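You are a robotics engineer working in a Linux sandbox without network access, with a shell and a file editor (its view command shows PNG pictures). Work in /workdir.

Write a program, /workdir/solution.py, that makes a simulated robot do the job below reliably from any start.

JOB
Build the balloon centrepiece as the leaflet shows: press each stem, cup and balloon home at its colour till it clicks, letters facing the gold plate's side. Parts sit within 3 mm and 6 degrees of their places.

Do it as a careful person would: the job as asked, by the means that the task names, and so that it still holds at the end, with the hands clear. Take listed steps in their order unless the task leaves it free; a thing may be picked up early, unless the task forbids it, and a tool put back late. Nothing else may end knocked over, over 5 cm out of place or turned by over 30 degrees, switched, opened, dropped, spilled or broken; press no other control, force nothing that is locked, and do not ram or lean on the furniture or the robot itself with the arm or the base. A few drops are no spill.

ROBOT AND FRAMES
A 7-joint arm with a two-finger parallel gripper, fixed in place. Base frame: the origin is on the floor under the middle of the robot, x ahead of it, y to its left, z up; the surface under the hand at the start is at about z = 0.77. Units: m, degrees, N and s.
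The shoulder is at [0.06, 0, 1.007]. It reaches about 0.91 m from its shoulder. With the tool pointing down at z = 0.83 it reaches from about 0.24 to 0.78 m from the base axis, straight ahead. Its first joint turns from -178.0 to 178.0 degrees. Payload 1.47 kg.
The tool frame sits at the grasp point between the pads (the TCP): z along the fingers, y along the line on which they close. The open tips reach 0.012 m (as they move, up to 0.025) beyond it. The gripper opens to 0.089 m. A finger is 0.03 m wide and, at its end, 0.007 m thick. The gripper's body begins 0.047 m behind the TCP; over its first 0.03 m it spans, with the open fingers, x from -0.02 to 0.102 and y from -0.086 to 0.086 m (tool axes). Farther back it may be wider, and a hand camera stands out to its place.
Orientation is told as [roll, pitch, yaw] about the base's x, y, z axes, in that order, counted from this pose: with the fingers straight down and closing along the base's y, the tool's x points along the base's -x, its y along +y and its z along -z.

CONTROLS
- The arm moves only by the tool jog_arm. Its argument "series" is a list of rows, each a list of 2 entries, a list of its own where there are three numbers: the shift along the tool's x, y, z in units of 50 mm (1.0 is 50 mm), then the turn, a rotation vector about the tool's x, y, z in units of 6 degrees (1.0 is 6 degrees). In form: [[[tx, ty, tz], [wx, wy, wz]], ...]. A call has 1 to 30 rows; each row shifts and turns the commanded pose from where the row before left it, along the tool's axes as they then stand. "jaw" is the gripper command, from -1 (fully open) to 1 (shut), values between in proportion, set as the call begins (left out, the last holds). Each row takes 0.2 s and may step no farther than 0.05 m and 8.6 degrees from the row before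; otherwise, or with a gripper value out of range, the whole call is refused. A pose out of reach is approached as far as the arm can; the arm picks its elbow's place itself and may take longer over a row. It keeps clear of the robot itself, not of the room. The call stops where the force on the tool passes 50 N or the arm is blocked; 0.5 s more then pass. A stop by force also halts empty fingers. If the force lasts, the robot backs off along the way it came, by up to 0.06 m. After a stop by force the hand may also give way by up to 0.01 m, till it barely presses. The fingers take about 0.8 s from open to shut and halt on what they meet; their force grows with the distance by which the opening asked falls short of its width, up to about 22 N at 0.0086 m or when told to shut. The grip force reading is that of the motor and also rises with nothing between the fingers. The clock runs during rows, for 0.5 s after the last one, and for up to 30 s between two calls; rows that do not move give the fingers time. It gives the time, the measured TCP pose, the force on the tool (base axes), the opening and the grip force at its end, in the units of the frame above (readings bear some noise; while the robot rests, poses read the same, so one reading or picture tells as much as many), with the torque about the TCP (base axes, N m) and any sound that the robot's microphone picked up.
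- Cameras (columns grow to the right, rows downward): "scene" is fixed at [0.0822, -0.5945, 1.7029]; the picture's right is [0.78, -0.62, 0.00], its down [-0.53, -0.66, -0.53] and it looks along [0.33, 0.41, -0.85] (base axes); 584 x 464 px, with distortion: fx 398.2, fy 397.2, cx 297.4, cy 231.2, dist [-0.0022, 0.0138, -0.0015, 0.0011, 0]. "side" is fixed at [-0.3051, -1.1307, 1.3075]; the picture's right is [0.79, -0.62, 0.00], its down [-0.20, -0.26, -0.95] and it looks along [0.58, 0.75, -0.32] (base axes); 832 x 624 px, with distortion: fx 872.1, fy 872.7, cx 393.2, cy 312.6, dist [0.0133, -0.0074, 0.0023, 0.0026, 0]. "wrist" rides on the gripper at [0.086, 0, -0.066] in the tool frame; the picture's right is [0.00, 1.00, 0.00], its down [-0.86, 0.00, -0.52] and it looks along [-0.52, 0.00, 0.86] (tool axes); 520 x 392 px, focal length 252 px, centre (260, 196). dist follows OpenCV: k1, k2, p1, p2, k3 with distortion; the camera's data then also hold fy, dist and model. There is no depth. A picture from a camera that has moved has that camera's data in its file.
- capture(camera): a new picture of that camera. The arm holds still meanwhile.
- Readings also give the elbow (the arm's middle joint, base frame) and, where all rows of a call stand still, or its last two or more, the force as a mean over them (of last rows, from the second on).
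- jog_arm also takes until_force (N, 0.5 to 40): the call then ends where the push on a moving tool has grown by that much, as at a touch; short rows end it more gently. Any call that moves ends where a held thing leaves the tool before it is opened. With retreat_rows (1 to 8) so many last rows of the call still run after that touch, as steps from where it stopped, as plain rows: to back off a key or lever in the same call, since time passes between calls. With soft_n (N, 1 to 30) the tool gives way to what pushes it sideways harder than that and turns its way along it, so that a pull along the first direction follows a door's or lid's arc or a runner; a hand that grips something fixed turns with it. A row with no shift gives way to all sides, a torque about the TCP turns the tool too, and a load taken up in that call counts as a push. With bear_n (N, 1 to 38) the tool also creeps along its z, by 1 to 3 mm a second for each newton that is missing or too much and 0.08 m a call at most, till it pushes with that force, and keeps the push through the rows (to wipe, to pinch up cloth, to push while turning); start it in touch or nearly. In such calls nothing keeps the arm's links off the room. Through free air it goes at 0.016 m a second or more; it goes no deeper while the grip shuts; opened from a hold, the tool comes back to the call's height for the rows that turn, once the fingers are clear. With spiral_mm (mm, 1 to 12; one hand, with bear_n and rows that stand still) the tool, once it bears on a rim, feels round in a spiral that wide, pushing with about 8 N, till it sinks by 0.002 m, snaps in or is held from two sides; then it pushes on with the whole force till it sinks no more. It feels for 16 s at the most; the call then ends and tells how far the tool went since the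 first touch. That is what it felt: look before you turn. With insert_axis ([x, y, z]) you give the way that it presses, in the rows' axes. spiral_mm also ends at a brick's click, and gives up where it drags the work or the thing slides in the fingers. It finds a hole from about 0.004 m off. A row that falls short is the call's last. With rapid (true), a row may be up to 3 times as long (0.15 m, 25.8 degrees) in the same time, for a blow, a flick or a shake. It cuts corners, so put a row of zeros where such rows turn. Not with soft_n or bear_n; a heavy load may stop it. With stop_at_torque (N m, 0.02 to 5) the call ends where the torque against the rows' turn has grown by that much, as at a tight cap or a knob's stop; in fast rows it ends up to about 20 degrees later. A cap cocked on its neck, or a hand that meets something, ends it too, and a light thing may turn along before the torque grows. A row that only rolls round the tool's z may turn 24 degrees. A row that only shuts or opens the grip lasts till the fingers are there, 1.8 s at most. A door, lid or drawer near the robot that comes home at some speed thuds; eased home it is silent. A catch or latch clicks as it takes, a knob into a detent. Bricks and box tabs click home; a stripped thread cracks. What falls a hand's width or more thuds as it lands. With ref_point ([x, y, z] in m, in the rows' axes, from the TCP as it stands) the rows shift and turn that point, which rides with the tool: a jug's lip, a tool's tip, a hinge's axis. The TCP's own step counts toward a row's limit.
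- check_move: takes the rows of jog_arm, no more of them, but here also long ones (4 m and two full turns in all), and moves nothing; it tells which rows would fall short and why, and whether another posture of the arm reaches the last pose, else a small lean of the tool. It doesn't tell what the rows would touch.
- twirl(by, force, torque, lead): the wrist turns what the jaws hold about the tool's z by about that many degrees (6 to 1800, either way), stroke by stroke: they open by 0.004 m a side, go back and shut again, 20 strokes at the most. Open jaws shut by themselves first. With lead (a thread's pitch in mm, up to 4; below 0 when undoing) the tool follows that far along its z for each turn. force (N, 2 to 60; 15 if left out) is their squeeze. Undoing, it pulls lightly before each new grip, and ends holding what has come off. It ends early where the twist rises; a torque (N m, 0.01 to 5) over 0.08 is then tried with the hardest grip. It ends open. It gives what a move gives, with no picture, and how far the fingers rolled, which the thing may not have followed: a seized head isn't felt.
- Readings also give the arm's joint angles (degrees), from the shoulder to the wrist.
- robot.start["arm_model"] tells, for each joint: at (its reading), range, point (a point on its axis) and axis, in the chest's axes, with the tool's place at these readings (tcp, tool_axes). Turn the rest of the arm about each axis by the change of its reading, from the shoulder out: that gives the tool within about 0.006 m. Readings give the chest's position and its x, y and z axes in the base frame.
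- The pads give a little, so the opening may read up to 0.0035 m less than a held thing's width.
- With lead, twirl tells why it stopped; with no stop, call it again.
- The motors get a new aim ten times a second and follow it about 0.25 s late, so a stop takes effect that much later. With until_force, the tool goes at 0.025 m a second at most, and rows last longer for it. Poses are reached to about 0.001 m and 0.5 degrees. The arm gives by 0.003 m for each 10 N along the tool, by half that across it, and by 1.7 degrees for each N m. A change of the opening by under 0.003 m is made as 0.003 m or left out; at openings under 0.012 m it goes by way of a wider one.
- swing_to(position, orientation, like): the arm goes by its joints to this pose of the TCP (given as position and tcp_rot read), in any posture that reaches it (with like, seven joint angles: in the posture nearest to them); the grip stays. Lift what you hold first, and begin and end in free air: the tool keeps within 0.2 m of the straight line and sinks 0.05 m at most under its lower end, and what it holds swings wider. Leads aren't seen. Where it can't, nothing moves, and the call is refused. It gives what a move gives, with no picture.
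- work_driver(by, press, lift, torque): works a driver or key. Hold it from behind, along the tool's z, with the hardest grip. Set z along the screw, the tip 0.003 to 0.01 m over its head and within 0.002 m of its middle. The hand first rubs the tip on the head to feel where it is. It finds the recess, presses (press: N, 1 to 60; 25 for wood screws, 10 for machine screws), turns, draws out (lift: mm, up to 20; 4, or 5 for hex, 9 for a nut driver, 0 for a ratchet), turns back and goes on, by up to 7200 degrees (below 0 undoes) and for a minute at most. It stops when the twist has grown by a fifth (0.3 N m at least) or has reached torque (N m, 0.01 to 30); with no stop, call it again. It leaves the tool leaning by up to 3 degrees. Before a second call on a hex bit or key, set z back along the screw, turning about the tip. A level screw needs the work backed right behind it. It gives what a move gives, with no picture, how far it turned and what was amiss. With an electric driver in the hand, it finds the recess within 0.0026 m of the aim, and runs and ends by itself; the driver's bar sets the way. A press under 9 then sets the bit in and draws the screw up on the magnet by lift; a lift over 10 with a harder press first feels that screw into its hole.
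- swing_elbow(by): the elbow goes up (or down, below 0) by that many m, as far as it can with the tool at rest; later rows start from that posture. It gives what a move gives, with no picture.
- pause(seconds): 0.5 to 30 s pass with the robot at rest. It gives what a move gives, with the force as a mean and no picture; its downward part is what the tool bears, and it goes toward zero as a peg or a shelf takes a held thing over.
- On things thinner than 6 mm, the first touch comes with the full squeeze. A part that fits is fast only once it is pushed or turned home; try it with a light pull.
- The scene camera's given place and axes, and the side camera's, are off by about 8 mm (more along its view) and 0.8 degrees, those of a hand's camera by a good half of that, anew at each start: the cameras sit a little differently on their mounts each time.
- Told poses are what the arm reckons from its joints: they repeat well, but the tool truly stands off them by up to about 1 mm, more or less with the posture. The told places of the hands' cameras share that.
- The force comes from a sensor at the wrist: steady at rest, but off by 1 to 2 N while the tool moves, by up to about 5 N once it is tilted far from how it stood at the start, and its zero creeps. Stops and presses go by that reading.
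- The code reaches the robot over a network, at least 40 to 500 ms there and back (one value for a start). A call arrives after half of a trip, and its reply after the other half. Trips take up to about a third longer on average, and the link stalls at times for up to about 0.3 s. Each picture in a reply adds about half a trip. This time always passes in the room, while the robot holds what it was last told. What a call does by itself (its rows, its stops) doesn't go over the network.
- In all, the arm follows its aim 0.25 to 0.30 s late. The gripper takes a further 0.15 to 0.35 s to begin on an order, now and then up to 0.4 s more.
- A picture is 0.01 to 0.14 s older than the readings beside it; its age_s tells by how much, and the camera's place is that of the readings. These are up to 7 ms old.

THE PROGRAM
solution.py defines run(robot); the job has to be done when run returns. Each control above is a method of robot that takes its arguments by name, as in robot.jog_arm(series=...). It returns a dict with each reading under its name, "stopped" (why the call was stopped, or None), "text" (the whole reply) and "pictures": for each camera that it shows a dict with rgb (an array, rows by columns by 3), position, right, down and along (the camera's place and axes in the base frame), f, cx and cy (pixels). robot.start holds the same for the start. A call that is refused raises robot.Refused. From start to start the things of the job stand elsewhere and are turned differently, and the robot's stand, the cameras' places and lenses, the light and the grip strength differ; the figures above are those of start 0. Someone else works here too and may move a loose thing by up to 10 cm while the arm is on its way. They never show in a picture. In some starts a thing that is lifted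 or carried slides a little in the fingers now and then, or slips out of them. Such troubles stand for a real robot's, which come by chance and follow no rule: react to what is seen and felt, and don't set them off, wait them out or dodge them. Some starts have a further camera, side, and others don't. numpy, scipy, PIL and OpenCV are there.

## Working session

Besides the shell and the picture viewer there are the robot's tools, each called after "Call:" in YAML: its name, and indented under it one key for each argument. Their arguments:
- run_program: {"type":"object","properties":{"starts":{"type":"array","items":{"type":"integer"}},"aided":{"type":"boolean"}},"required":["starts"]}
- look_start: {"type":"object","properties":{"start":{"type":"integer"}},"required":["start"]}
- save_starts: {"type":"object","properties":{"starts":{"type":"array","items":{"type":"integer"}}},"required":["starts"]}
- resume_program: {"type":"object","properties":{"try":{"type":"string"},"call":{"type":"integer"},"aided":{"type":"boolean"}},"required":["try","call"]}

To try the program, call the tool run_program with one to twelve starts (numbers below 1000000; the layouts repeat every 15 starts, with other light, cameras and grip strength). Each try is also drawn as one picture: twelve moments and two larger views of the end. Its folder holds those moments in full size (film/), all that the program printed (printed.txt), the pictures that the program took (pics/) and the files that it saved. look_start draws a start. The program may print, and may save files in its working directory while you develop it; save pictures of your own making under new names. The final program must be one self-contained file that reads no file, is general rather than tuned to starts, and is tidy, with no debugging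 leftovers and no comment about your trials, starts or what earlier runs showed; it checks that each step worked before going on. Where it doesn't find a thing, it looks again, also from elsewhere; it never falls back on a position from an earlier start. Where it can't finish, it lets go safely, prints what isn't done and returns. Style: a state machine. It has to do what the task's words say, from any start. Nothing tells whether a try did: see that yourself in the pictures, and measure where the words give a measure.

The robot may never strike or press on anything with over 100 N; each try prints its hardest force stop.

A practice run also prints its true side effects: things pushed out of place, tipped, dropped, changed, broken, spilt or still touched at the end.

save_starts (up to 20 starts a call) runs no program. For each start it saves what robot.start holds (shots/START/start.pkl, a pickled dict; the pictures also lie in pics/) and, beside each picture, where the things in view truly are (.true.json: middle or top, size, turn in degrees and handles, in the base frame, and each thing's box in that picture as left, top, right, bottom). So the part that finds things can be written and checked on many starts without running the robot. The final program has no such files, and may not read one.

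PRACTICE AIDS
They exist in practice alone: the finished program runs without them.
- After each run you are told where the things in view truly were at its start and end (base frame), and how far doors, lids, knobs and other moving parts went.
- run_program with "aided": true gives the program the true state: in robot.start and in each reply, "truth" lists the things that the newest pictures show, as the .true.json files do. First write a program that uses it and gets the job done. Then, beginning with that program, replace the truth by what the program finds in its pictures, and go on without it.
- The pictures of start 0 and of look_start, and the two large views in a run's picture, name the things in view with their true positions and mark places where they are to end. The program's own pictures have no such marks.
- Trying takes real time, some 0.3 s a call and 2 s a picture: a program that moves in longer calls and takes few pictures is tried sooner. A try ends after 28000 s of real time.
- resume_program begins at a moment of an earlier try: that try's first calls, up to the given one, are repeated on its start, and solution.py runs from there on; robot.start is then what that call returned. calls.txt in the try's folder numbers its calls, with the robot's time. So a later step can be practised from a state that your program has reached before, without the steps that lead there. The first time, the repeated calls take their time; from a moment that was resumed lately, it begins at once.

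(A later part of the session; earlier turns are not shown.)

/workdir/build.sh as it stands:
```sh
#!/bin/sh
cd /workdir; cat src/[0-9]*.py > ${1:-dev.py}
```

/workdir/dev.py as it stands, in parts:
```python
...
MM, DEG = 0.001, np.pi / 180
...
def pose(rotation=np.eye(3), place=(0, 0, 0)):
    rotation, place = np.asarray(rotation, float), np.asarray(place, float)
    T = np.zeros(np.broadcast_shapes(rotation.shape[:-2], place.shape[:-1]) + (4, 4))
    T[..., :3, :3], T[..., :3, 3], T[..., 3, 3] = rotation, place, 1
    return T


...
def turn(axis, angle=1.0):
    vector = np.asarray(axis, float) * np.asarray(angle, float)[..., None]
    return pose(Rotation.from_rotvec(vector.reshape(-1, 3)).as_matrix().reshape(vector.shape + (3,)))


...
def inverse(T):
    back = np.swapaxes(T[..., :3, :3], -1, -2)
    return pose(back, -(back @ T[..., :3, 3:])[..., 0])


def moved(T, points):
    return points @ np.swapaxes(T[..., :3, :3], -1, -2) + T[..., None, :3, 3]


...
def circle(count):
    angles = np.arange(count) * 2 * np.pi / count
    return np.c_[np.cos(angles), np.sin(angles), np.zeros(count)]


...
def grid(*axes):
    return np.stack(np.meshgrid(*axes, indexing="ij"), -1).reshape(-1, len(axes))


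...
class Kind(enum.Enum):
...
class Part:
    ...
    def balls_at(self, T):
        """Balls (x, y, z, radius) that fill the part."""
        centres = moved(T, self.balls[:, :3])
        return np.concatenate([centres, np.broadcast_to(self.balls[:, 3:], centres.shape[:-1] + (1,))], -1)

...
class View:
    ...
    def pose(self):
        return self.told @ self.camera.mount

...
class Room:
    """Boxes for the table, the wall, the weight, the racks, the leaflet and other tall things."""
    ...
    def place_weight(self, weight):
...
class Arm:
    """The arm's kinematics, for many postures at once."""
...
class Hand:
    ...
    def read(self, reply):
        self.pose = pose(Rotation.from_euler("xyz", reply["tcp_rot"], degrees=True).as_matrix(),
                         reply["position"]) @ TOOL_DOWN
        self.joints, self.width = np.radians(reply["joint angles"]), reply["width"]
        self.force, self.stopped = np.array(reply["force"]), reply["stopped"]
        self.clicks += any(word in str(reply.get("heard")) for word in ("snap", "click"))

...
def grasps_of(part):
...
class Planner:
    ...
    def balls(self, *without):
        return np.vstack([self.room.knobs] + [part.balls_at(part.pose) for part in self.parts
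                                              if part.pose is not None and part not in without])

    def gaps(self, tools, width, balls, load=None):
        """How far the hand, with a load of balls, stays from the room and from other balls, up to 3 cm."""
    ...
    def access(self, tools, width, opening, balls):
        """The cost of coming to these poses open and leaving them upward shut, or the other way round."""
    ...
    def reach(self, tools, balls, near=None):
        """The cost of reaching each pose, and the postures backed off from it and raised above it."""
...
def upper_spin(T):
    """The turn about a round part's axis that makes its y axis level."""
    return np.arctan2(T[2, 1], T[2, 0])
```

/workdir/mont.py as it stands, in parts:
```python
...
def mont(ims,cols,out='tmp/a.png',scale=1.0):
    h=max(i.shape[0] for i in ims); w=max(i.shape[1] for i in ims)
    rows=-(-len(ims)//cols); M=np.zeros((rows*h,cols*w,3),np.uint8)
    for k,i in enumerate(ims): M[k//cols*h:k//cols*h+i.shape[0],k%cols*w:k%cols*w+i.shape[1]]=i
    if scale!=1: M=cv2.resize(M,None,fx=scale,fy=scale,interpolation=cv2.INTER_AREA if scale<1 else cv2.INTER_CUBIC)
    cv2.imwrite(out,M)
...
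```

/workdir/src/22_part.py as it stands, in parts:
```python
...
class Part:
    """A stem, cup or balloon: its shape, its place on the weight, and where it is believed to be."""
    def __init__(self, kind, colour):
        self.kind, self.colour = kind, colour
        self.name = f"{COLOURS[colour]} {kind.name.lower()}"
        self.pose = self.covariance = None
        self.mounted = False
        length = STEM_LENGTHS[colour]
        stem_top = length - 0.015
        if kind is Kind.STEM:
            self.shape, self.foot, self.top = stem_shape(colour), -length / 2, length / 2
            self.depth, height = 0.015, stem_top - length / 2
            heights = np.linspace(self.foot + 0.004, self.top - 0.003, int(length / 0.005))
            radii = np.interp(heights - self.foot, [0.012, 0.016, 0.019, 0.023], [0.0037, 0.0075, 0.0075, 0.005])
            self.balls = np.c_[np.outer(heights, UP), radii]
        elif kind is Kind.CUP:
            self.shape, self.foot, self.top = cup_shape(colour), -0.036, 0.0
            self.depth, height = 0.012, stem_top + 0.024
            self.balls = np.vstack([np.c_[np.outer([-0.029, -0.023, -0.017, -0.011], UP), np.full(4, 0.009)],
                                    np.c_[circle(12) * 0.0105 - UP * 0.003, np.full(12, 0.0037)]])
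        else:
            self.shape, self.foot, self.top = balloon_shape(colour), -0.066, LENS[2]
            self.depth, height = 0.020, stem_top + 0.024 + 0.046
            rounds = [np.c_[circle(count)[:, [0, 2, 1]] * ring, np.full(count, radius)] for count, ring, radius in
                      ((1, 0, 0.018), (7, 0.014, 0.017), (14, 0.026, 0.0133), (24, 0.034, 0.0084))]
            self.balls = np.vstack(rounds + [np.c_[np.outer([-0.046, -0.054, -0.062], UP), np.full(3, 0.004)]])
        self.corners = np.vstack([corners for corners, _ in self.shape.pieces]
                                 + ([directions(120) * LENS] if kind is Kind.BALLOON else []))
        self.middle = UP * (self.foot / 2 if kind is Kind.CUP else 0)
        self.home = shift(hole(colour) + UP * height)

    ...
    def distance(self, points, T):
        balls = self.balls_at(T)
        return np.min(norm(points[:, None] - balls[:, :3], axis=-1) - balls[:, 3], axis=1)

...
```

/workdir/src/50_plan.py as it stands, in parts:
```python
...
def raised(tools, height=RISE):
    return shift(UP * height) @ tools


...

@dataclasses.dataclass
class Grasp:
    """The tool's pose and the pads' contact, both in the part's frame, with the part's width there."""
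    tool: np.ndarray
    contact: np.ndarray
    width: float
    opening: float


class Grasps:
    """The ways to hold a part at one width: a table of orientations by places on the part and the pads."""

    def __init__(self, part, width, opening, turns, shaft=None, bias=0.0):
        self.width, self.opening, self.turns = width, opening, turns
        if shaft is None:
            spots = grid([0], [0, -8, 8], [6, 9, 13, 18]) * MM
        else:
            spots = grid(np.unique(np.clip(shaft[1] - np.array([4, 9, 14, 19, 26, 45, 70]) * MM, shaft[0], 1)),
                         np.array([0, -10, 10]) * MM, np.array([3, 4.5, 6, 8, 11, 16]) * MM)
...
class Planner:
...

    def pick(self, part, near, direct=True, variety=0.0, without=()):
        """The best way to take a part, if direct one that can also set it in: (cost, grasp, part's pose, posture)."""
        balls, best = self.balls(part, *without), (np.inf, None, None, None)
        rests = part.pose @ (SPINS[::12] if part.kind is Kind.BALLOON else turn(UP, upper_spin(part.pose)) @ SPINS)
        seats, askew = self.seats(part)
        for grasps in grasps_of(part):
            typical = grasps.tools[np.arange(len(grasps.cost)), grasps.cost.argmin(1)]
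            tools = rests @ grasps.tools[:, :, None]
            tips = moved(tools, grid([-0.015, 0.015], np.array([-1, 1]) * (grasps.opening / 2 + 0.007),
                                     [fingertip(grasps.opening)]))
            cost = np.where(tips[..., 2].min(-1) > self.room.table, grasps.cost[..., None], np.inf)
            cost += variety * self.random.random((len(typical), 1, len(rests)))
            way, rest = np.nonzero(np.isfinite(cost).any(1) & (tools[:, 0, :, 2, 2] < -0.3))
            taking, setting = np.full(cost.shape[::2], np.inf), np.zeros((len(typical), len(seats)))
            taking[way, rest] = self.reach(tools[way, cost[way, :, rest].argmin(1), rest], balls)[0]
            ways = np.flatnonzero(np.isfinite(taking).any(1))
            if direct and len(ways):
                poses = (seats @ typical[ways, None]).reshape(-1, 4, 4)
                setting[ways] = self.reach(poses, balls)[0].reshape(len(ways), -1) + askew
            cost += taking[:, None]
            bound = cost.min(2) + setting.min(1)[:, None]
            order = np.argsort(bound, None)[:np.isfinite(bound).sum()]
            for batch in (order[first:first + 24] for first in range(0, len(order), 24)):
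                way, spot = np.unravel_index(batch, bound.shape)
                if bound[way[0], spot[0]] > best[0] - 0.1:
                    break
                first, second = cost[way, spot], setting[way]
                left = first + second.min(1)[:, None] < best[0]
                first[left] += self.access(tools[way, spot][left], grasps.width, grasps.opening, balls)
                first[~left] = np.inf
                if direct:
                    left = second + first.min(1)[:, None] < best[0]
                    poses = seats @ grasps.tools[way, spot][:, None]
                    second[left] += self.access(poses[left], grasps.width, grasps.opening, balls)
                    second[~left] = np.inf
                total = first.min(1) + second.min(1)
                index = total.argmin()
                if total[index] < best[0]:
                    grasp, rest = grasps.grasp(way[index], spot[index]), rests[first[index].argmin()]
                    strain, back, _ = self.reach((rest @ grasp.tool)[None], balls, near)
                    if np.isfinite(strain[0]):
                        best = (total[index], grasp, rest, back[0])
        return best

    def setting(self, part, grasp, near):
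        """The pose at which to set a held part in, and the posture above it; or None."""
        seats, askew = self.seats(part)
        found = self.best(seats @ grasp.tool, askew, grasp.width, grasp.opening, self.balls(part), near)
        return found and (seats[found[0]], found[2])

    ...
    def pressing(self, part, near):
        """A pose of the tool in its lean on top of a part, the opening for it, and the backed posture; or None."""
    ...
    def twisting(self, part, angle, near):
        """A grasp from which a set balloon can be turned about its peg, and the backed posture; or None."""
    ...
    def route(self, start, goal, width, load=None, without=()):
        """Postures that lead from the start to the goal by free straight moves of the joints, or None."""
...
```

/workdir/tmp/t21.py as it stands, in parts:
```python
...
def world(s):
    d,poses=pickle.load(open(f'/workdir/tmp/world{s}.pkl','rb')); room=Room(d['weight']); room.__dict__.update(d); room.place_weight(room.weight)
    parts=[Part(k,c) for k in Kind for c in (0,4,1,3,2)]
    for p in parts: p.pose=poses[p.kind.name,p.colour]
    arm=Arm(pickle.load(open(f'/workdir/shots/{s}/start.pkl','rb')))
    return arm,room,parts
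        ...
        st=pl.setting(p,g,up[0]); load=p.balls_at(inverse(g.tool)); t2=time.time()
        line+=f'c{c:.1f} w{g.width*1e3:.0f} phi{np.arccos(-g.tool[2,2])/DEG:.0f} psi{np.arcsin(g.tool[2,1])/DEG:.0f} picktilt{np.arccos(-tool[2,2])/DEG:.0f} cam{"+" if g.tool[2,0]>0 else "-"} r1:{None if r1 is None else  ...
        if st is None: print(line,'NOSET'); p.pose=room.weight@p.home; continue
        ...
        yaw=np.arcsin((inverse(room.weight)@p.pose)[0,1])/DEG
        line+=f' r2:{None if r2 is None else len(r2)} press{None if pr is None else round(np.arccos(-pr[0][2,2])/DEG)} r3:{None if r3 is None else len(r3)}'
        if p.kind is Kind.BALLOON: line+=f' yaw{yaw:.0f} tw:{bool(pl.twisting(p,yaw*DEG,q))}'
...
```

```bash
cd /workdir && sed -i 's/np.arccos(-pr\[0\]\[2,2\])/np.arccos(min(1,-pr[0][2,2]))/; s/np.arccos(-tool\[2,2\])/np.arccos(min(1,-tool[2,2]))/' tmp/t21.py && cat > tmp/t22.py <<'E'
import sys; sys.path.insert(0,'/workdir'); sys.path.insert(0,'/workdir/tmp')
from t21 import *
COL=[(180,105,255),(0,120,255),(160,160,0),(160,0,120),(255,60,0)]
def top(room,parts,k=900,x0=.15,x1=1.0,y0=-.62,y1=.5):
    im=np.full((int((x1-x0)*k),int((y1-y0)*k),3),235,np.uint8)
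    px=lambda P: np.rint(np.c_[(y1-P[:,1])*k,(x1-P[:,0])*k]).astype(np.int32)
    for T,h in room.solid.boxes[1:]:
        cv2.polylines(im,[cv2.convexHull(px(moved(T,grid([-1,1],[-1,1],[-1,1])*h)))],True,(90,90,90),1)
    cv2.polylines(im,[px(np.array([[room.front,1],[room.front,room.right],[1,room.right]]))],False,(0,0,200),1)
    B=[(b,p.colour) for p in parts if p.pose is not None for b in p.balls_at(p.pose)]
    for b,c in sorted(B,key=lambda e:e[0][2]): cv2.circle(im,tuple(px(b[None])[0].tolist()),max(1,int(b[3]*k)),COL[c],-1)
    return im
if __name__=='__main__':
    import mont
    mont.mont([top(*world(int(s))[1:],k=680) for s in sys.argv[1:]],2)
E
python3 tmp/t22.py 1 2 4 6 10 12; cat > tmp/t23.py <<'E'
import sys; sys.path.insert(0,'/workdir'); sys.path.insert(0,'/workdir/tmp')
from t21 import *
s,i=map(int,sys.argv[1:3]); arm,room,parts=world(s); pl=Planner(arm,room,parts); p=parts[i]; balls=pl.balls(p); print(p.name,p.pose[:3,3]*1e3,p.pose[:3,2],room.table)
rests=p.pose @ (SPINS[::12] if p.kind is Kind.BALLOON else turn(UP, upper_spin(p.pose)) @ SPINS)
for g in grasps_of(p):
    print('finite per way',np.isfinite(g.cost).sum(1))
    tools=rests@g.tools[:,:,None]; ok=np.isfinite(g.cost)[...,None]&(tools[...,2,2]<-.3); T=tools[ok]; idx=np.argwhere(ok)
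    r,q=pl.gaps(T,g.opening,balls); r2,q2=pl.gaps(T,g.width,balls); m=np.minimum(np.minimum(r,r2)-.0007,q); o=np.argsort(-m)[:6]
    print(np.c_[idx[o],r[o]*1e3,r2[o]*1e3,q[o]*1e3,np.arccos(-T[o,2,2])/DEG,g.cost[idx[o,0],idx[o,1]],pl.access(T[o],g.width,g.opening,balls),pl.reach(T[o],balls)[0]])
E
python3 tmp/t23.py 1 1; python3 tmp/t23.py 2 0; python3 tmp/t23.py 2 1
```

```text
blue stem [433.88 161.62 784.86] [-0.95 -0.29 -0.07] 0.7703063248912742
finite per way [72 75 67 63 58 53 47 48 48 72 75 67 63 58 53 47 48 48]
[[  5.    48.    10.    -3.85  -3.43  -3.35  44.59   1.27    inf   0.24]
 [ 14.    42.    10.    -3.85  -3.43  -3.35  44.59   1.27    inf   0.24]
 [  8.   102.    10.    -3.59  -3.99  -5.18  30.26   0.5     inf   0.03]
 [  8.    54.    10.    -3.59  -3.99  -5.18  30.26   0.48    inf   0.03]
 [ 17.    96.    10.    -3.59  -3.99  -5.18  30.26   0.5     inf   0.03]
 [ 17.    54.    10.    -3.59  -3.99  -5.18  30.26   0.48    inf   0.03]]
pink stem [621.88 404.76 784.43] [-0.05  0.99 -0.13] 0.7698123243336681
finite per way [72 75 67 63 58 53 47 48 48 72 75 67 63 58 53 47 48 48]
[[ 14.    42.    10.    -3.44  -3.29  -4.05  47.39   1.27    inf   1.49]
 [  5.    48.    10.    -3.44  -3.29  -4.05  47.39   1.27    inf   1.49]
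 [  3.    91.    12.    -3.5   -3.51  -3.24  57.63   1.2     inf    inf]
 [  4.   102.    11.    -3.53  -3.18  -3.18  49.6    1.5     inf    inf]
 [  6.    96.    12.    -3.63  -3.53   1.48  27.63   1.49    inf    inf]
 [ 15.   102.    12.    -3.63  -3.53   1.48  27.63   1.49    inf    inf]]
blue stem [605.25 275.25 784.11] [ 0.4  -0.92 -0.07] 0.7698123243336681
finite per way [72 75 67 63 58 53 47 48 48 72 75 67 63 58 53 47 48 48]
[[  3.    48.    12.    -0.56  -0.49  -1.34  54.17   0.94    inf   0.04]
 [  4.   102.    12.    -1.05  -0.97   0.19  44.17   1.5     inf   0.03]
 [  3.   102.    12.    -1.21  -1.14   0.11  54.17   1.45    inf   0.04]
 [  7.    96.    13.    -1.86  -1.48   0.27  20.59   1.32    inf   0.01]
 [ 16.   102.    13.    -1.86  -1.48   0.27  20.59   1.32    inf   0.01]
 [  3.    67.    12.    -1.93  -1.73  -1.24  54.17   0.76    inf   0.04]]
```

View /workdir/tmp/a.png

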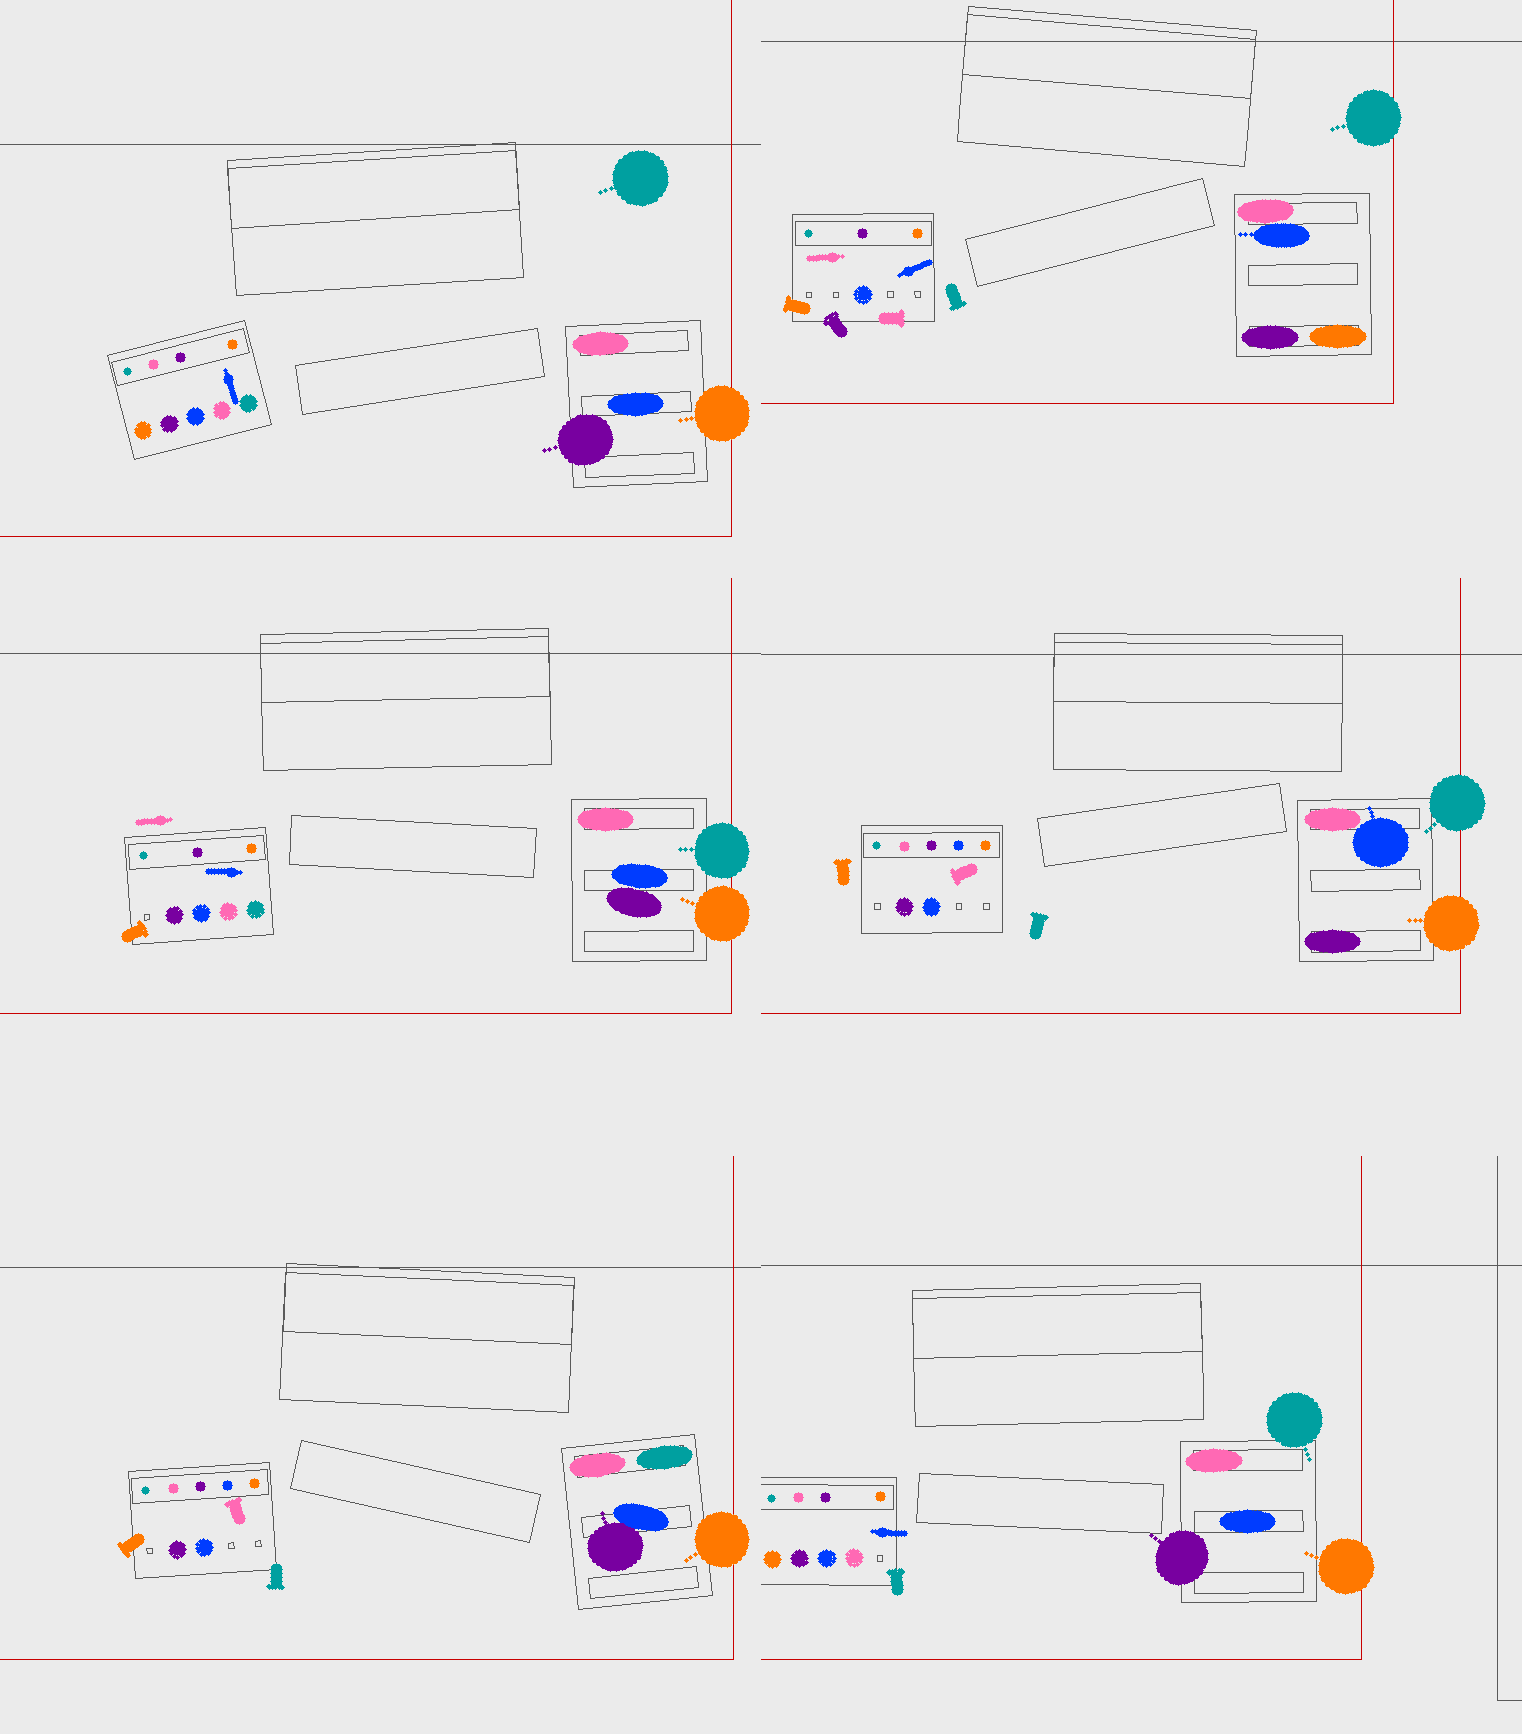

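```bash
cd /workdir && python3 - <<'E'
p='/workdir/src/50_plan.py'; s=open(p).read()
s=s.replace('''class Grasps:
''','''@dataclasses.dataclass
class Move:
    """A part to take, in its resting pose, and whether it goes straight to its place or is laid down first."""
    cost: float = np.inf
    part: Part = None
    direct: bool = False
    grasp: Grasp = None
    rest: np.ndarray = None
    posture: np.ndarray = None


class Grasps:
''',1)
s=s.replace('''    def pick(self, part, near, direct=True, variety=0.0, without=()):
        """The best way to take a part, if direct one that can also set it in: (cost, grasp, part's pose, posture)."""
        balls, best = self.balls(part, *without), (np.inf, None, None, None)''','''    def pick(self, part, near, direct, without=()):
        """The best way to take a part; if direct, one that can also set it in.  Each failure adds some chance."""
        balls, best = self.balls(part, *without), Move()''')
s=s.replace("cost += variety * self.random","cost += 0.4 * part.failures * self.random")
s=s.replace("best[0] - 0.1","best.cost - 0.1").replace("< best[0]","< best.cost")
s=s.replace("best = (total[index], grasp, rest, back[0])","best = Move(total[index], part, direct, grasp, rest, back[0])")
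s=s.replace('''    def setting(self''','''    def loose(self, *without):
        return [part for part in self.parts if part.pose is not None and not part.mounted and part not in without]

    def uncover(self, move, near):
        """The move itself, or first one that lays aside a part which rests on this one."""
        lifted = move.part.balls_at(raised(move.rest, 0.015))
        for other in self.loose(move.part):
            if other.failures < 2 and np.min(other.distance(lifted[:, :3], other.pose) - lifted[:, 3]) < -4 * MM:
                first = self.pick(other, near, False)
                if first.cost < 3:
                    return first
        return move

    def unblock(self, part, near, waiting=()):
        """A move that lays aside a part which keeps the hand from this one."""
        wish = self.pick(part, near, False, self.loose())
        if wish.part is None or len(waiting) > 2:
            return Move()
        tool, grasp = (wish.rest @ wish.grasp.tool)[None], wish.grasp
        for other in sorted(self.loose(part, *waiting), key=lambda other: norm(other.pose[:3, 3] - tool[0, :3, 3])):
            if self.access(tool, grasp.width, grasp.opening, other.balls_at(other.pose))[0] > 1:
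                move = self.pick(other, near, False)
                move = move if move.part else self.unblock(other, near, (part, *waiting))
                if move.part:
                    return move
        return Move()

    def next_move(self, wanted, near):
        """What to do next to get one of the wanted parts to its place."""
        best = Move()
        for part in sorted(wanted, key=lambda part: (part.failures, -part.pose[2, 2])):
            best = min(best, self.pick(part, near, True), key=lambda move: move.cost)
            if best.cost < 2:
                break
        if best.cost > 3:
            for part in wanted:
                move = self.pick(part, near, False)
                move.cost += 2 + 3 * part.parkings
                best = min(best, move, key=lambda move: move.cost)
        if best.cost > 4.5:
            for part in wanted:
                move = self.unblock(part, near)
                move.cost += 3 + (3 * move.part.parkings if move.part else 0)
                best = min(best, move, key=lambda move: move.cost)
        return self.uncover(best, near) if best.part else best

    def setting(self''',1)
open(p,'w').write(s)
p='/workdir/src/22_part.py'; s=open(p).read()
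s=s.replace("        self.mounted = False\n","        self.mounted = False\n        self.failures = self.parkings = 0\n"); open(p,'w').write(s)
E
./build.sh; cat > tmp/t21.py <<'E'
import sys; sys.path.insert(0,'/workdir')
from dv import *
def world(s):
    d,poses=pickle.load(open(f'/workdir/tmp/world{s}.pkl','rb')); room=Room(d['weight']); room.__dict__.update(d); room.place_weight(room.weight)
    parts=[Part(k,c) for k in Kind for c in (0,4,1,3,2)]
    for p in parts: p.pose=poses[p.kind.name,p.colour]
    arm=Arm(pickle.load(open(f'/workdir/shots/{s}/start.pkl','rb')))
    return arm,room,parts
ac=lambda x: np.arccos(np.clip(x,-1,1))/DEG
if __name__=='__main__':
  for s in map(int,sys.argv[1:]):
    arm,room,parts=world(s); pl=Planner(arm,room,parts); q=arm.at; print('start',s,room.weight[:2,3]); t00=time.time()
    for step in (parts[:5],parts[5:10],parts[10:12],parts[12:14],parts[14:]):
      for _ in range(12):
        wanted=[p for p in step if not p.mounted]
        if not wanted: break
        t0=time.time(); m=pl.next_move(wanted,q); t1=time.time(); p,g=m.part,m.grasp
        if p is None:
            print('FAIL',[p.name for p in wanted])
            for p in wanted: p.pose=room.weight@p.home; p.mounted=True
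            continue
        line=f'{p.kind.name[0]}{p.colour} tilt{ac(p.pose[2,2]):4.0f} '
        tool=m.rest@g.tool; r1=pl.route(q,m.posture,g.opening); _,_,up=pl.reach(tool[None],pl.balls(p),m.posture)
        line+=f'c{m.cost:.1f} w{g.width*1e3:.0f} phi{ac(-g.tool[2,2]):.0f} psi{90-ac(g.tool[2,1]):.0f} pick{ac(-tool[2,2]):.0f} cam{"+" if g.tool[2,0]>0 else "-"} r1:{None if r1 is None else len(r1)}'
        load=p.balls_at(inverse(g.tool)); st=(pl.setting if m.direct else pl.parking)(p,g,up[0])
        if st is None: print(line,'NOSET',m.direct); p.pose=room.weight@p.home; p.mounted=True; continue
        r2=pl.route(up[0],st[1],g.width,load,[p]); p.pose=st[0]; _,bk,_=pl.reach((p.pose@g.tool)[None],pl.balls(p),st[1]); q=bk[0]
        line+=f' r2:{None if r2 is None else len(r2)}'
        if m.direct:
            pr=pl.pressing(p,bk[0]); r3=pr and pl.route(bk[0],pr[2],g.opening); 
            if pr: q=pr[2]
            yaw=90-ac((inverse(room.weight)@p.pose)[0,1])
            line+=f' press{None if pr is None else round(ac(-pr[0][2,2]))} r3:{None if r3 is None else len(r3)}'
            if p.kind is Kind.BALLOON: line+=f' yaw{yaw:.0f} tw:{bool(pl.twisting(p,yaw*DEG,q))}'
            p.pose=room.weight@p.home; p.mounted=True
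        else: p.parkings+=1; line+=f' PARK {p.pose[:3,3]} {p.pose[:3,2]}'
        if m.cost>0.9 or 'None' in line or 'False' in line: print(line,f'{t1-t0:.1f}+{time.time()-t1:.1f}s',flush=True)
    print('total %.0f'%(time.time()-t00))
E
export OMP_NUM_THREADS=1; python3 tmp/t21.py 1 4 6 8 > tmp/o1.txt 2>&1 & python3 tmp/t21.py 2 10 12 14 > tmp/o2.txt 2>&1; wait; cat tmp/o1.txt tmp/o2.txt
```

```text
start 1 [ 0.45 -0.12]
FAIL ['blue stem']
B3 tilt  88 c2.2 w84 phi64 psi-30 pick48 cam- r1:None r2:4 press0 r3:2 yaw-0 tw:True 1.1+1.0s
B1 tilt  98 c3.1 w84 phi90 psi0 pick8 cam+ r1:2 r2:4 PARK [0.29 0.43 0.79] [-0.87 -0.5  -0.  ] 0.3+1.3s
B1 tilt  90 c1.4 w84 phi64 psi-30 pick30 cam+ r1:2 r2:4 press0 r3:3 yaw-0 tw:True 0.7+0.8s
FAIL ['teal balloon']
total 19
start 4 [ 0.61 -0.11]
FAIL ['pink stem', 'blue stem']
C1 tilt  76 c0.9 w18 phi70 psi0 pick6 cam+ r1:3 r2:3 press0 r3:3 0.8+0.3s
FAIL ['orange balloon', 'purple balloon']
FAIL ['teal balloon']
total 13
start 6 [ 0.64 -0.09]
C0 tilt  82 c1.8 w28 phi30 psi0 pick52 cam- r1:2 r2:3 press0 r3:2 0.5+0.2s
B4 tilt 121 c2.2 w84 phi75 psi0 pick47 cam- r1:3 r2:3 press0 r3:3 yaw0 tw:True 0.4+0.8s
B1 tilt 100 c3.0 w84 phi90 psi0 pick11 cam- r1:2 r2:4 press0 r3:3 yaw0 tw:True 0.3+0.8s
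FAIL ['teal balloon']
total 16
start 8 [ 0.43 -0.02]
FAIL ['pink stem', 'blue stem']
C2 tilt  93 c0.9 w18 phi80 psi0 pick13 cam+ r1:3 r2:3 press0 r3:3 0.6+0.3s
B4 tilt  86 c1.9 w84 phi60 psi45 pick31 cam+ r1:2 r2:3 press0 r3:2 yaw-15 tw:True 0.7+0.5s
B0 tilt  89 c0.9 w84 phi45 psi0 pick44 cam- r1:2 r2:3 press0 r3:2 yaw-0 tw:True 0.5+0.6s
B3 tilt  89 c1.6 w84 phi61 psi15 pick28 cam- r1:3 r2:5 press0 r3:2 yaw-0 tw:True 0.6+0.7s
B1 tilt  95 c1.4 w84 phi64 psi-30 pick37 cam- r1:2 r2:None press0 r3:3 yaw-60 tw:True 0.9+1.1s
FAIL ['teal balloon']
total 14
start 2 [0.66 0.02]
S4 tilt  94 c2.7 w10 phi90 psi0 pick4 cam+ r1:3 r2:3 PARK [ 0.49 -0.01  0.78] [-0.96 -0.26 -0.13] 0.4+0.7s
S4 tilt  98 c1.8 w10 phi50 psi0 pick48 cam- r1:2 r2:3 press0 r3:4 0.1+0.4s
FAIL ['pink stem']
C2 tilt  82 c1.2 w28 phi30 psi0 pick52 cam- r1:4 r2:4 press0 r3:2 0.4+0.3s
C1 tilt  91 c1.9 w28 phi90 psi0 pick15 cam+ r1:2 r2:3 press0 r3:3 0.3+0.2s
FAIL ['blue balloon']
FAIL ['teal balloon']
total 15
start 10 [ 0.51 -0.11]
C1 tilt  99 c1.0 w18 phi70 psi0 pick32 cam+ r1:2 r2:4 press0 r3:3 0.7+0.3s
B3 tilt 122 c2.5 w84 phi61 psi15 pick64 cam- r1:3 r2:5 press0 r3:2 yaw45 tw:True 0.7+0.8s
FAIL ['orange balloon']
total 18
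start 12 [0.49 0.09]
S4 tilt  96 c2.4 w10 phi60 psi0 pick39 cam+ r1:3 r2:5 press0 r3:3 0.3+0.5s
B3 tilt  65 c1.8 w84 phi33 psi15 pick36 cam- r1:4 r2:4 press0 r3:2 yaw-0 tw:True 1.0+0.8s
B1 tilt  92 c1.3 w84 phi77 psi-30 pick17 cam+ r1:2 r2:5 press0 r3:3 yaw0 tw:True 0.6+1.0s
B2 tilt  95 c2.7 w84 phi90 psi15 pick7 cam- r1:3 r2:4 press0 r3:3 yaw30 tw:True 0.3+1.1s
total 20
start 14 [0.56 0.02]
C1 tilt  68 c1.0 w18 phi70 psi0 pick14 cam- r1:2 r2:3 press0 r3:3 0.4+0.2s
C3 tilt  82 c1.0 w18 phi50 psi0 pick32 cam+ r1:2 r2:4 press0 r3:2 0.5+0.4s
B1 tilt 103 c1.8 w84 phi90 psi15 pick14 cam- r1:2 r2:4 press0 r3:3 yaw0 tw:True 1.0+0.8s
B2 tilt   3 c3.1 w36 phi30 psi0 pick27 cam- r1:2 r2:4 PARK [0.41 0.11 0.81] [-0.97  0.08  0.22] 0.9+1.3s
B3 tilt  93 c2.7 w84 phi69 psi45 pick40 cam+ r1:5 r2:5 press0 r3:3 yaw0 tw:True 0.5+1.4s
total 21
```

```bash
cd /workdir && cat > tmp/t23.py <<'E'
import sys; sys.path.insert(0,'/workdir'); sys.path.insert(0,'/workdir/tmp')
from t21 import *
for s,i in eval(sys.argv[1]):
  arm,room,parts=world(s); pl=Planner(arm,room,parts); p=parts[i]; 
  for o in parts[:i]+(parts[2:5] if i<2 else []):
    if i>1 or o.colour in(1,2,3): o.pose=room.weight@o.home
  balls=pl.balls(p); print('==',s,p.name,p.pose[:3,3]*1e3,p.pose[:3,2],p.pose[:3,1])
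  rests=p.pose @ (SPINS[::12] if p.kind is Kind.BALLOON else turn(UP, upper_spin(p.pose)) @ SPINS)
  for g in grasps_of(p):
    tools=rests@g.tools[:,:,None]; ok=np.isfinite(g.cost)[...,None]&(tools[...,2,2]<-.3); T=tools[ok]; idx=np.argwhere(ok)
    if not len(T): print('w',g.width,'none',np.isfinite(g.cost).sum(1)); continue
    r,q=pl.gaps(T,g.opening,balls); r2,q2=pl.gaps(T,g.width,balls); m=np.minimum(np.minimum(r,r2)-.0007,q); o=np.argsort(-m)[:3]
    print('w',g.width,(m>0).sum(),np.isfinite(pl.access(T,g.width,g.opening,balls)).sum()); print(np.c_[idx[o],r[o]*1e3,r2[o]*1e3,q[o]*1e3,np.arccos(-T[o,2,2])/DEG,g.cost[idx[o,0],idx[o,1]],pl.access(T[o],g.width,g.opening,balls),pl.reach(T[o],balls)[0]])
E
python3 tmp/t23.py "[(1,1),(2,0),(4,0),(4,1),(8,0),(8,1),(2,11),(4,12),(4,13),(4,14),(6,14),(10,12),(1,14),(2,14),(8,14)]"
```

```text
== 1 blue stem [433.88 161.62 784.86] [-0.95 -0.29 -0.07] [-0.26  0.93 -0.26]
w 0.01 0 0
[[  5.    48.    10.    -3.85  -3.43  -3.35  44.59   1.27    inf   0.24]
 [ 14.    42.    10.    -3.85  -3.43  -3.35  44.59   1.27    inf   0.24]
 [  8.   102.    10.    -3.59  -3.99  -5.18  30.26   0.5     inf   0.03]]
== 2 pink stem [621.88 404.76 784.43] [-0.05  0.99 -0.13] [0.97 0.08 0.25]
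w 0.01 0 0
[[ 5.   66.   11.   -3.2  -3.37  7.07 40.29  1.17   inf   inf]
 [14.   60.   11.   -3.2  -3.37  7.07 40.29  1.17   inf   inf]
 [ 4.   48.   11.   -3.41 -2.98  3.61 49.6   1.22   inf   inf]]
== 4 pink stem [643.32 273.38 774.99] [-0.08  0.99 -0.09] [-0.7  -0.11 -0.71]
w 0.01 0 0
[[  8.   102.    12.    -0.13   0.01  12.22   4.9    0.5     inf   0.  ]
 [  8.    54.    12.    -0.13   0.01  12.22   4.9    0.48    inf   0.  ]
 [ 17.    54.    12.    -0.13   0.01  12.22   4.9    0.48    inf   0.  ]]
== 4 blue stem [568.7  169.77 784.21] [ 0.04  1.   -0.08] [ 0.94 -0.07 -0.33]
w 0.01 0 0
[[14.   42.   11.   -7.2  -5.07 -7.06 37.4   1.27   inf  0.02]
 [ 5.   48.   11.   -7.2  -2.58 -7.06 37.4   1.27   inf  0.02]
 [ 4.   48.   11.   -7.36 -3.89 -7.58 46.62  1.22   inf  0.03]]
== 8 pink stem [415.85 349.45 784.14] [ 0.35  0.93 -0.09] [ 0.91 -0.32  0.25]
w 0.01 0 0
[[ 2.   30.   10.   -5.27 -3.97 -3.98 69.35  0.79   inf   inf]
 [ 2.   48.   10.   -6.   -4.97 -3.98 69.35  0.71   inf   inf]
 [17.   54.    9.   -5.58 -6.19 -6.31 45.24  0.48   inf  0.05]]
== 8 blue stem [412.78 284.98 784.48] [-0.28 -0.96 -0.07] [-0.92  0.29 -0.28]
w 0.01 0 0
[[  4.   102.    12.    -0.5   -0.43  -0.95  44.23   1.5     inf   0.16]
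 [ 17.   102.    12.     0.27   0.38  -1.25   4.23   1.39    inf   0.  ]
 [  8.    96.    12.     0.27   0.38  -1.25   4.23   1.39    inf   0.  ]]
== 2 blue balloon [ 654.41 -265.12  818.43] [-0.04 -0.98 -0.19] [-0.99  0.    0.16]
w 0.036 77 77
[[ 8.    8.    1.   11.81 11.47 30.   14.5   1.18  0.     inf]
 [17.    4.    1.   11.81 11.47 30.   14.5   1.78  0.     inf]
 [16.    4.    1.   10.88 10.6  30.   23.08  1.71  0.     inf]]
w 0.0842 0 0
[[ 9.    0.    1.   -3.72 -3.76 -0.5  56.32  1.76   inf  0.22]
 [ 2.    0.    1.   -3.72 -3.76 -1.53 56.32  1.76   inf  0.22]
 [ 7.    5.    1.   -3.77 -3.83  9.14 56.75  1.29   inf   inf]]
== 4 orange balloon [ 506.71 -560.87  791.26] [-0.33 -0.92 -0.18] [ 0.01 -0.2   0.98]
w 0.036 none [12 12 12 12 12 12 12 12 12 12 12 12 12 12 12 12 12 12]
w 0.0842 29 19
[[58.    8.    1.    7.49  7.1   9.21 69.18  1.4    inf   inf]
 [59.    8.    1.    7.41  6.6   6.14 54.33  1.46   inf   inf]
 [69.    8.    1.    6.47  6.26  8.41 11.34  1.74  0.     inf]]
== 4 purple balloon [ 523.06 -432.09  817.06] [-0.22  0.29 -0.93] [-0.94  0.2   0.28]
w 0.036 none [12 12 12 12 12 12 12 12 12 12 12 12 12 12 12 12 12 12]
w 0.0842 none [ 9 12 12 12 12 12 12  9 12 12 12 12 12 12  9 12 12 12 12 12 12  9 12 12 12 12 12 12  9 12 12 12 12 12 12  9 12 12 12 12 12 12  9 12 12 12 12 12 12  9 12 12 12 12 12 12  9 12 12 12 12 12 12  9 12 12
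 12 12 12 12  9 12 12 12 12 12 12  9 12 12 12 12 12 12  9 12 12 12 12 12 12  9 12 12 12 12 12 12]
== 4 teal balloon [ 599.69 -560.74  790.44] [-0.04 -0.98 -0.2 ] [ 0.04 -0.21  0.98]
w 0.036 none [12 12 12 12 12 12 12 12 12 12 12 12 12 12 12 12 12 12]
w 0.0842 213 167
[[32.    8.    1.   12.89 11.5  16.04 42.12  1.54  0.     inf]
 [31.    8.    1.   12.52 11.39 21.68 57.12  1.46   inf   inf]
 [54.    4.    1.   11.34  9.79 19.71 26.91  1.48  0.     inf]]
== 6 teal balloon [ 669.95 -523.31  787.39] [ 0.68 -0.73 -0.05] [-0.05  0.02 -1.  ]
w 0.036 none [12 12 12 12 12 12 12 12 12 12 12 12 12 12 12 12 12 12]
w 0.0842 283 260
[[41.    8.    0.   12.17 10.23 12.85  3.05  1.74  0.     inf]
 [34.    4.    0.   12.17 10.23 12.85  3.05  1.74  0.     inf]
 [48.    0.    0.   11.97 10.16 16.83  3.05  1.58  0.     inf]]
== 10 orange balloon [ 436.51 -560.85  791.8 ] [ 0.49 -0.84 -0.22] [ 0.05 -0.22  0.97]
w 0.036 none [12 12 12 12 12 12 12 12 12 12 12 12 12 12 12 12 12 12]
w 0.0842 199 170
[[59.    8.    1.   13.64 12.67 23.87 58.17  1.46   inf   inf]
 [60.    8.    1.   13.97 12.62 18.58 43.17  1.54  0.     inf]
 [62.    0.    1.   13.64 11.94 19.78 13.18  1.74  0.     inf]]
== 1 teal balloon [ 738.82 -441.11  790.08] [ 0.34 -0.94  0.01] [ 0.02  0.   -1.  ]
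w 0.036 none [12 12 12 12 12 12 12 12 12 12 12 12 12 12 12 12 12 12]
w 0.0842 0 0
[[ 6.    8.    0.   -0.97 -0.97 30.    1.34  2.01   inf   inf]
 [ 6.    9.    0.   -1.04 -1.04 30.    1.34  1.57   inf   inf]
 [ 6.   10.    0.   -1.14 -1.14 30.    1.34  1.57   inf   inf]]
== 2 teal balloon [ 827.16 -399.88  788.08] [ 0.26 -0.97 -0.02] [ 0.03 -0.02  1.  ]
w 0.036 none [12 12 12 12 12 12 12 12 12 12 12 12 12 12 12 12 12 12]
w 0.0842 303 232
[[ 6.    8.    1.   13.9  12.02 30.    1.92  2.01  0.     inf]
 [13.    4.    1.   13.9  12.02 30.    1.92  2.01  0.     inf]
 [13.    0.    1.   11.93 11.76 30.    1.92  2.01  0.     inf]]
== 8 teal balloon [ 747.25 -455.16  788.28] [-0.32 -0.95 -0.02] [-0.   -0.02  1.  ]
w 0.036 none [12 12 12 12 12 12 12 12 12 12 12 12 12 12 12 12 12 12]
w 0.0842 10 10
[[86.    8.    1.    6.53  6.11 30.   60.61  1.76  0.     inf]
 [95.    0.    1.    6.51  5.15 30.   30.62  1.86  0.     inf]
 [96.    8.    1.    4.91  5.51 30.   15.63  1.93  0.     inf]]
```

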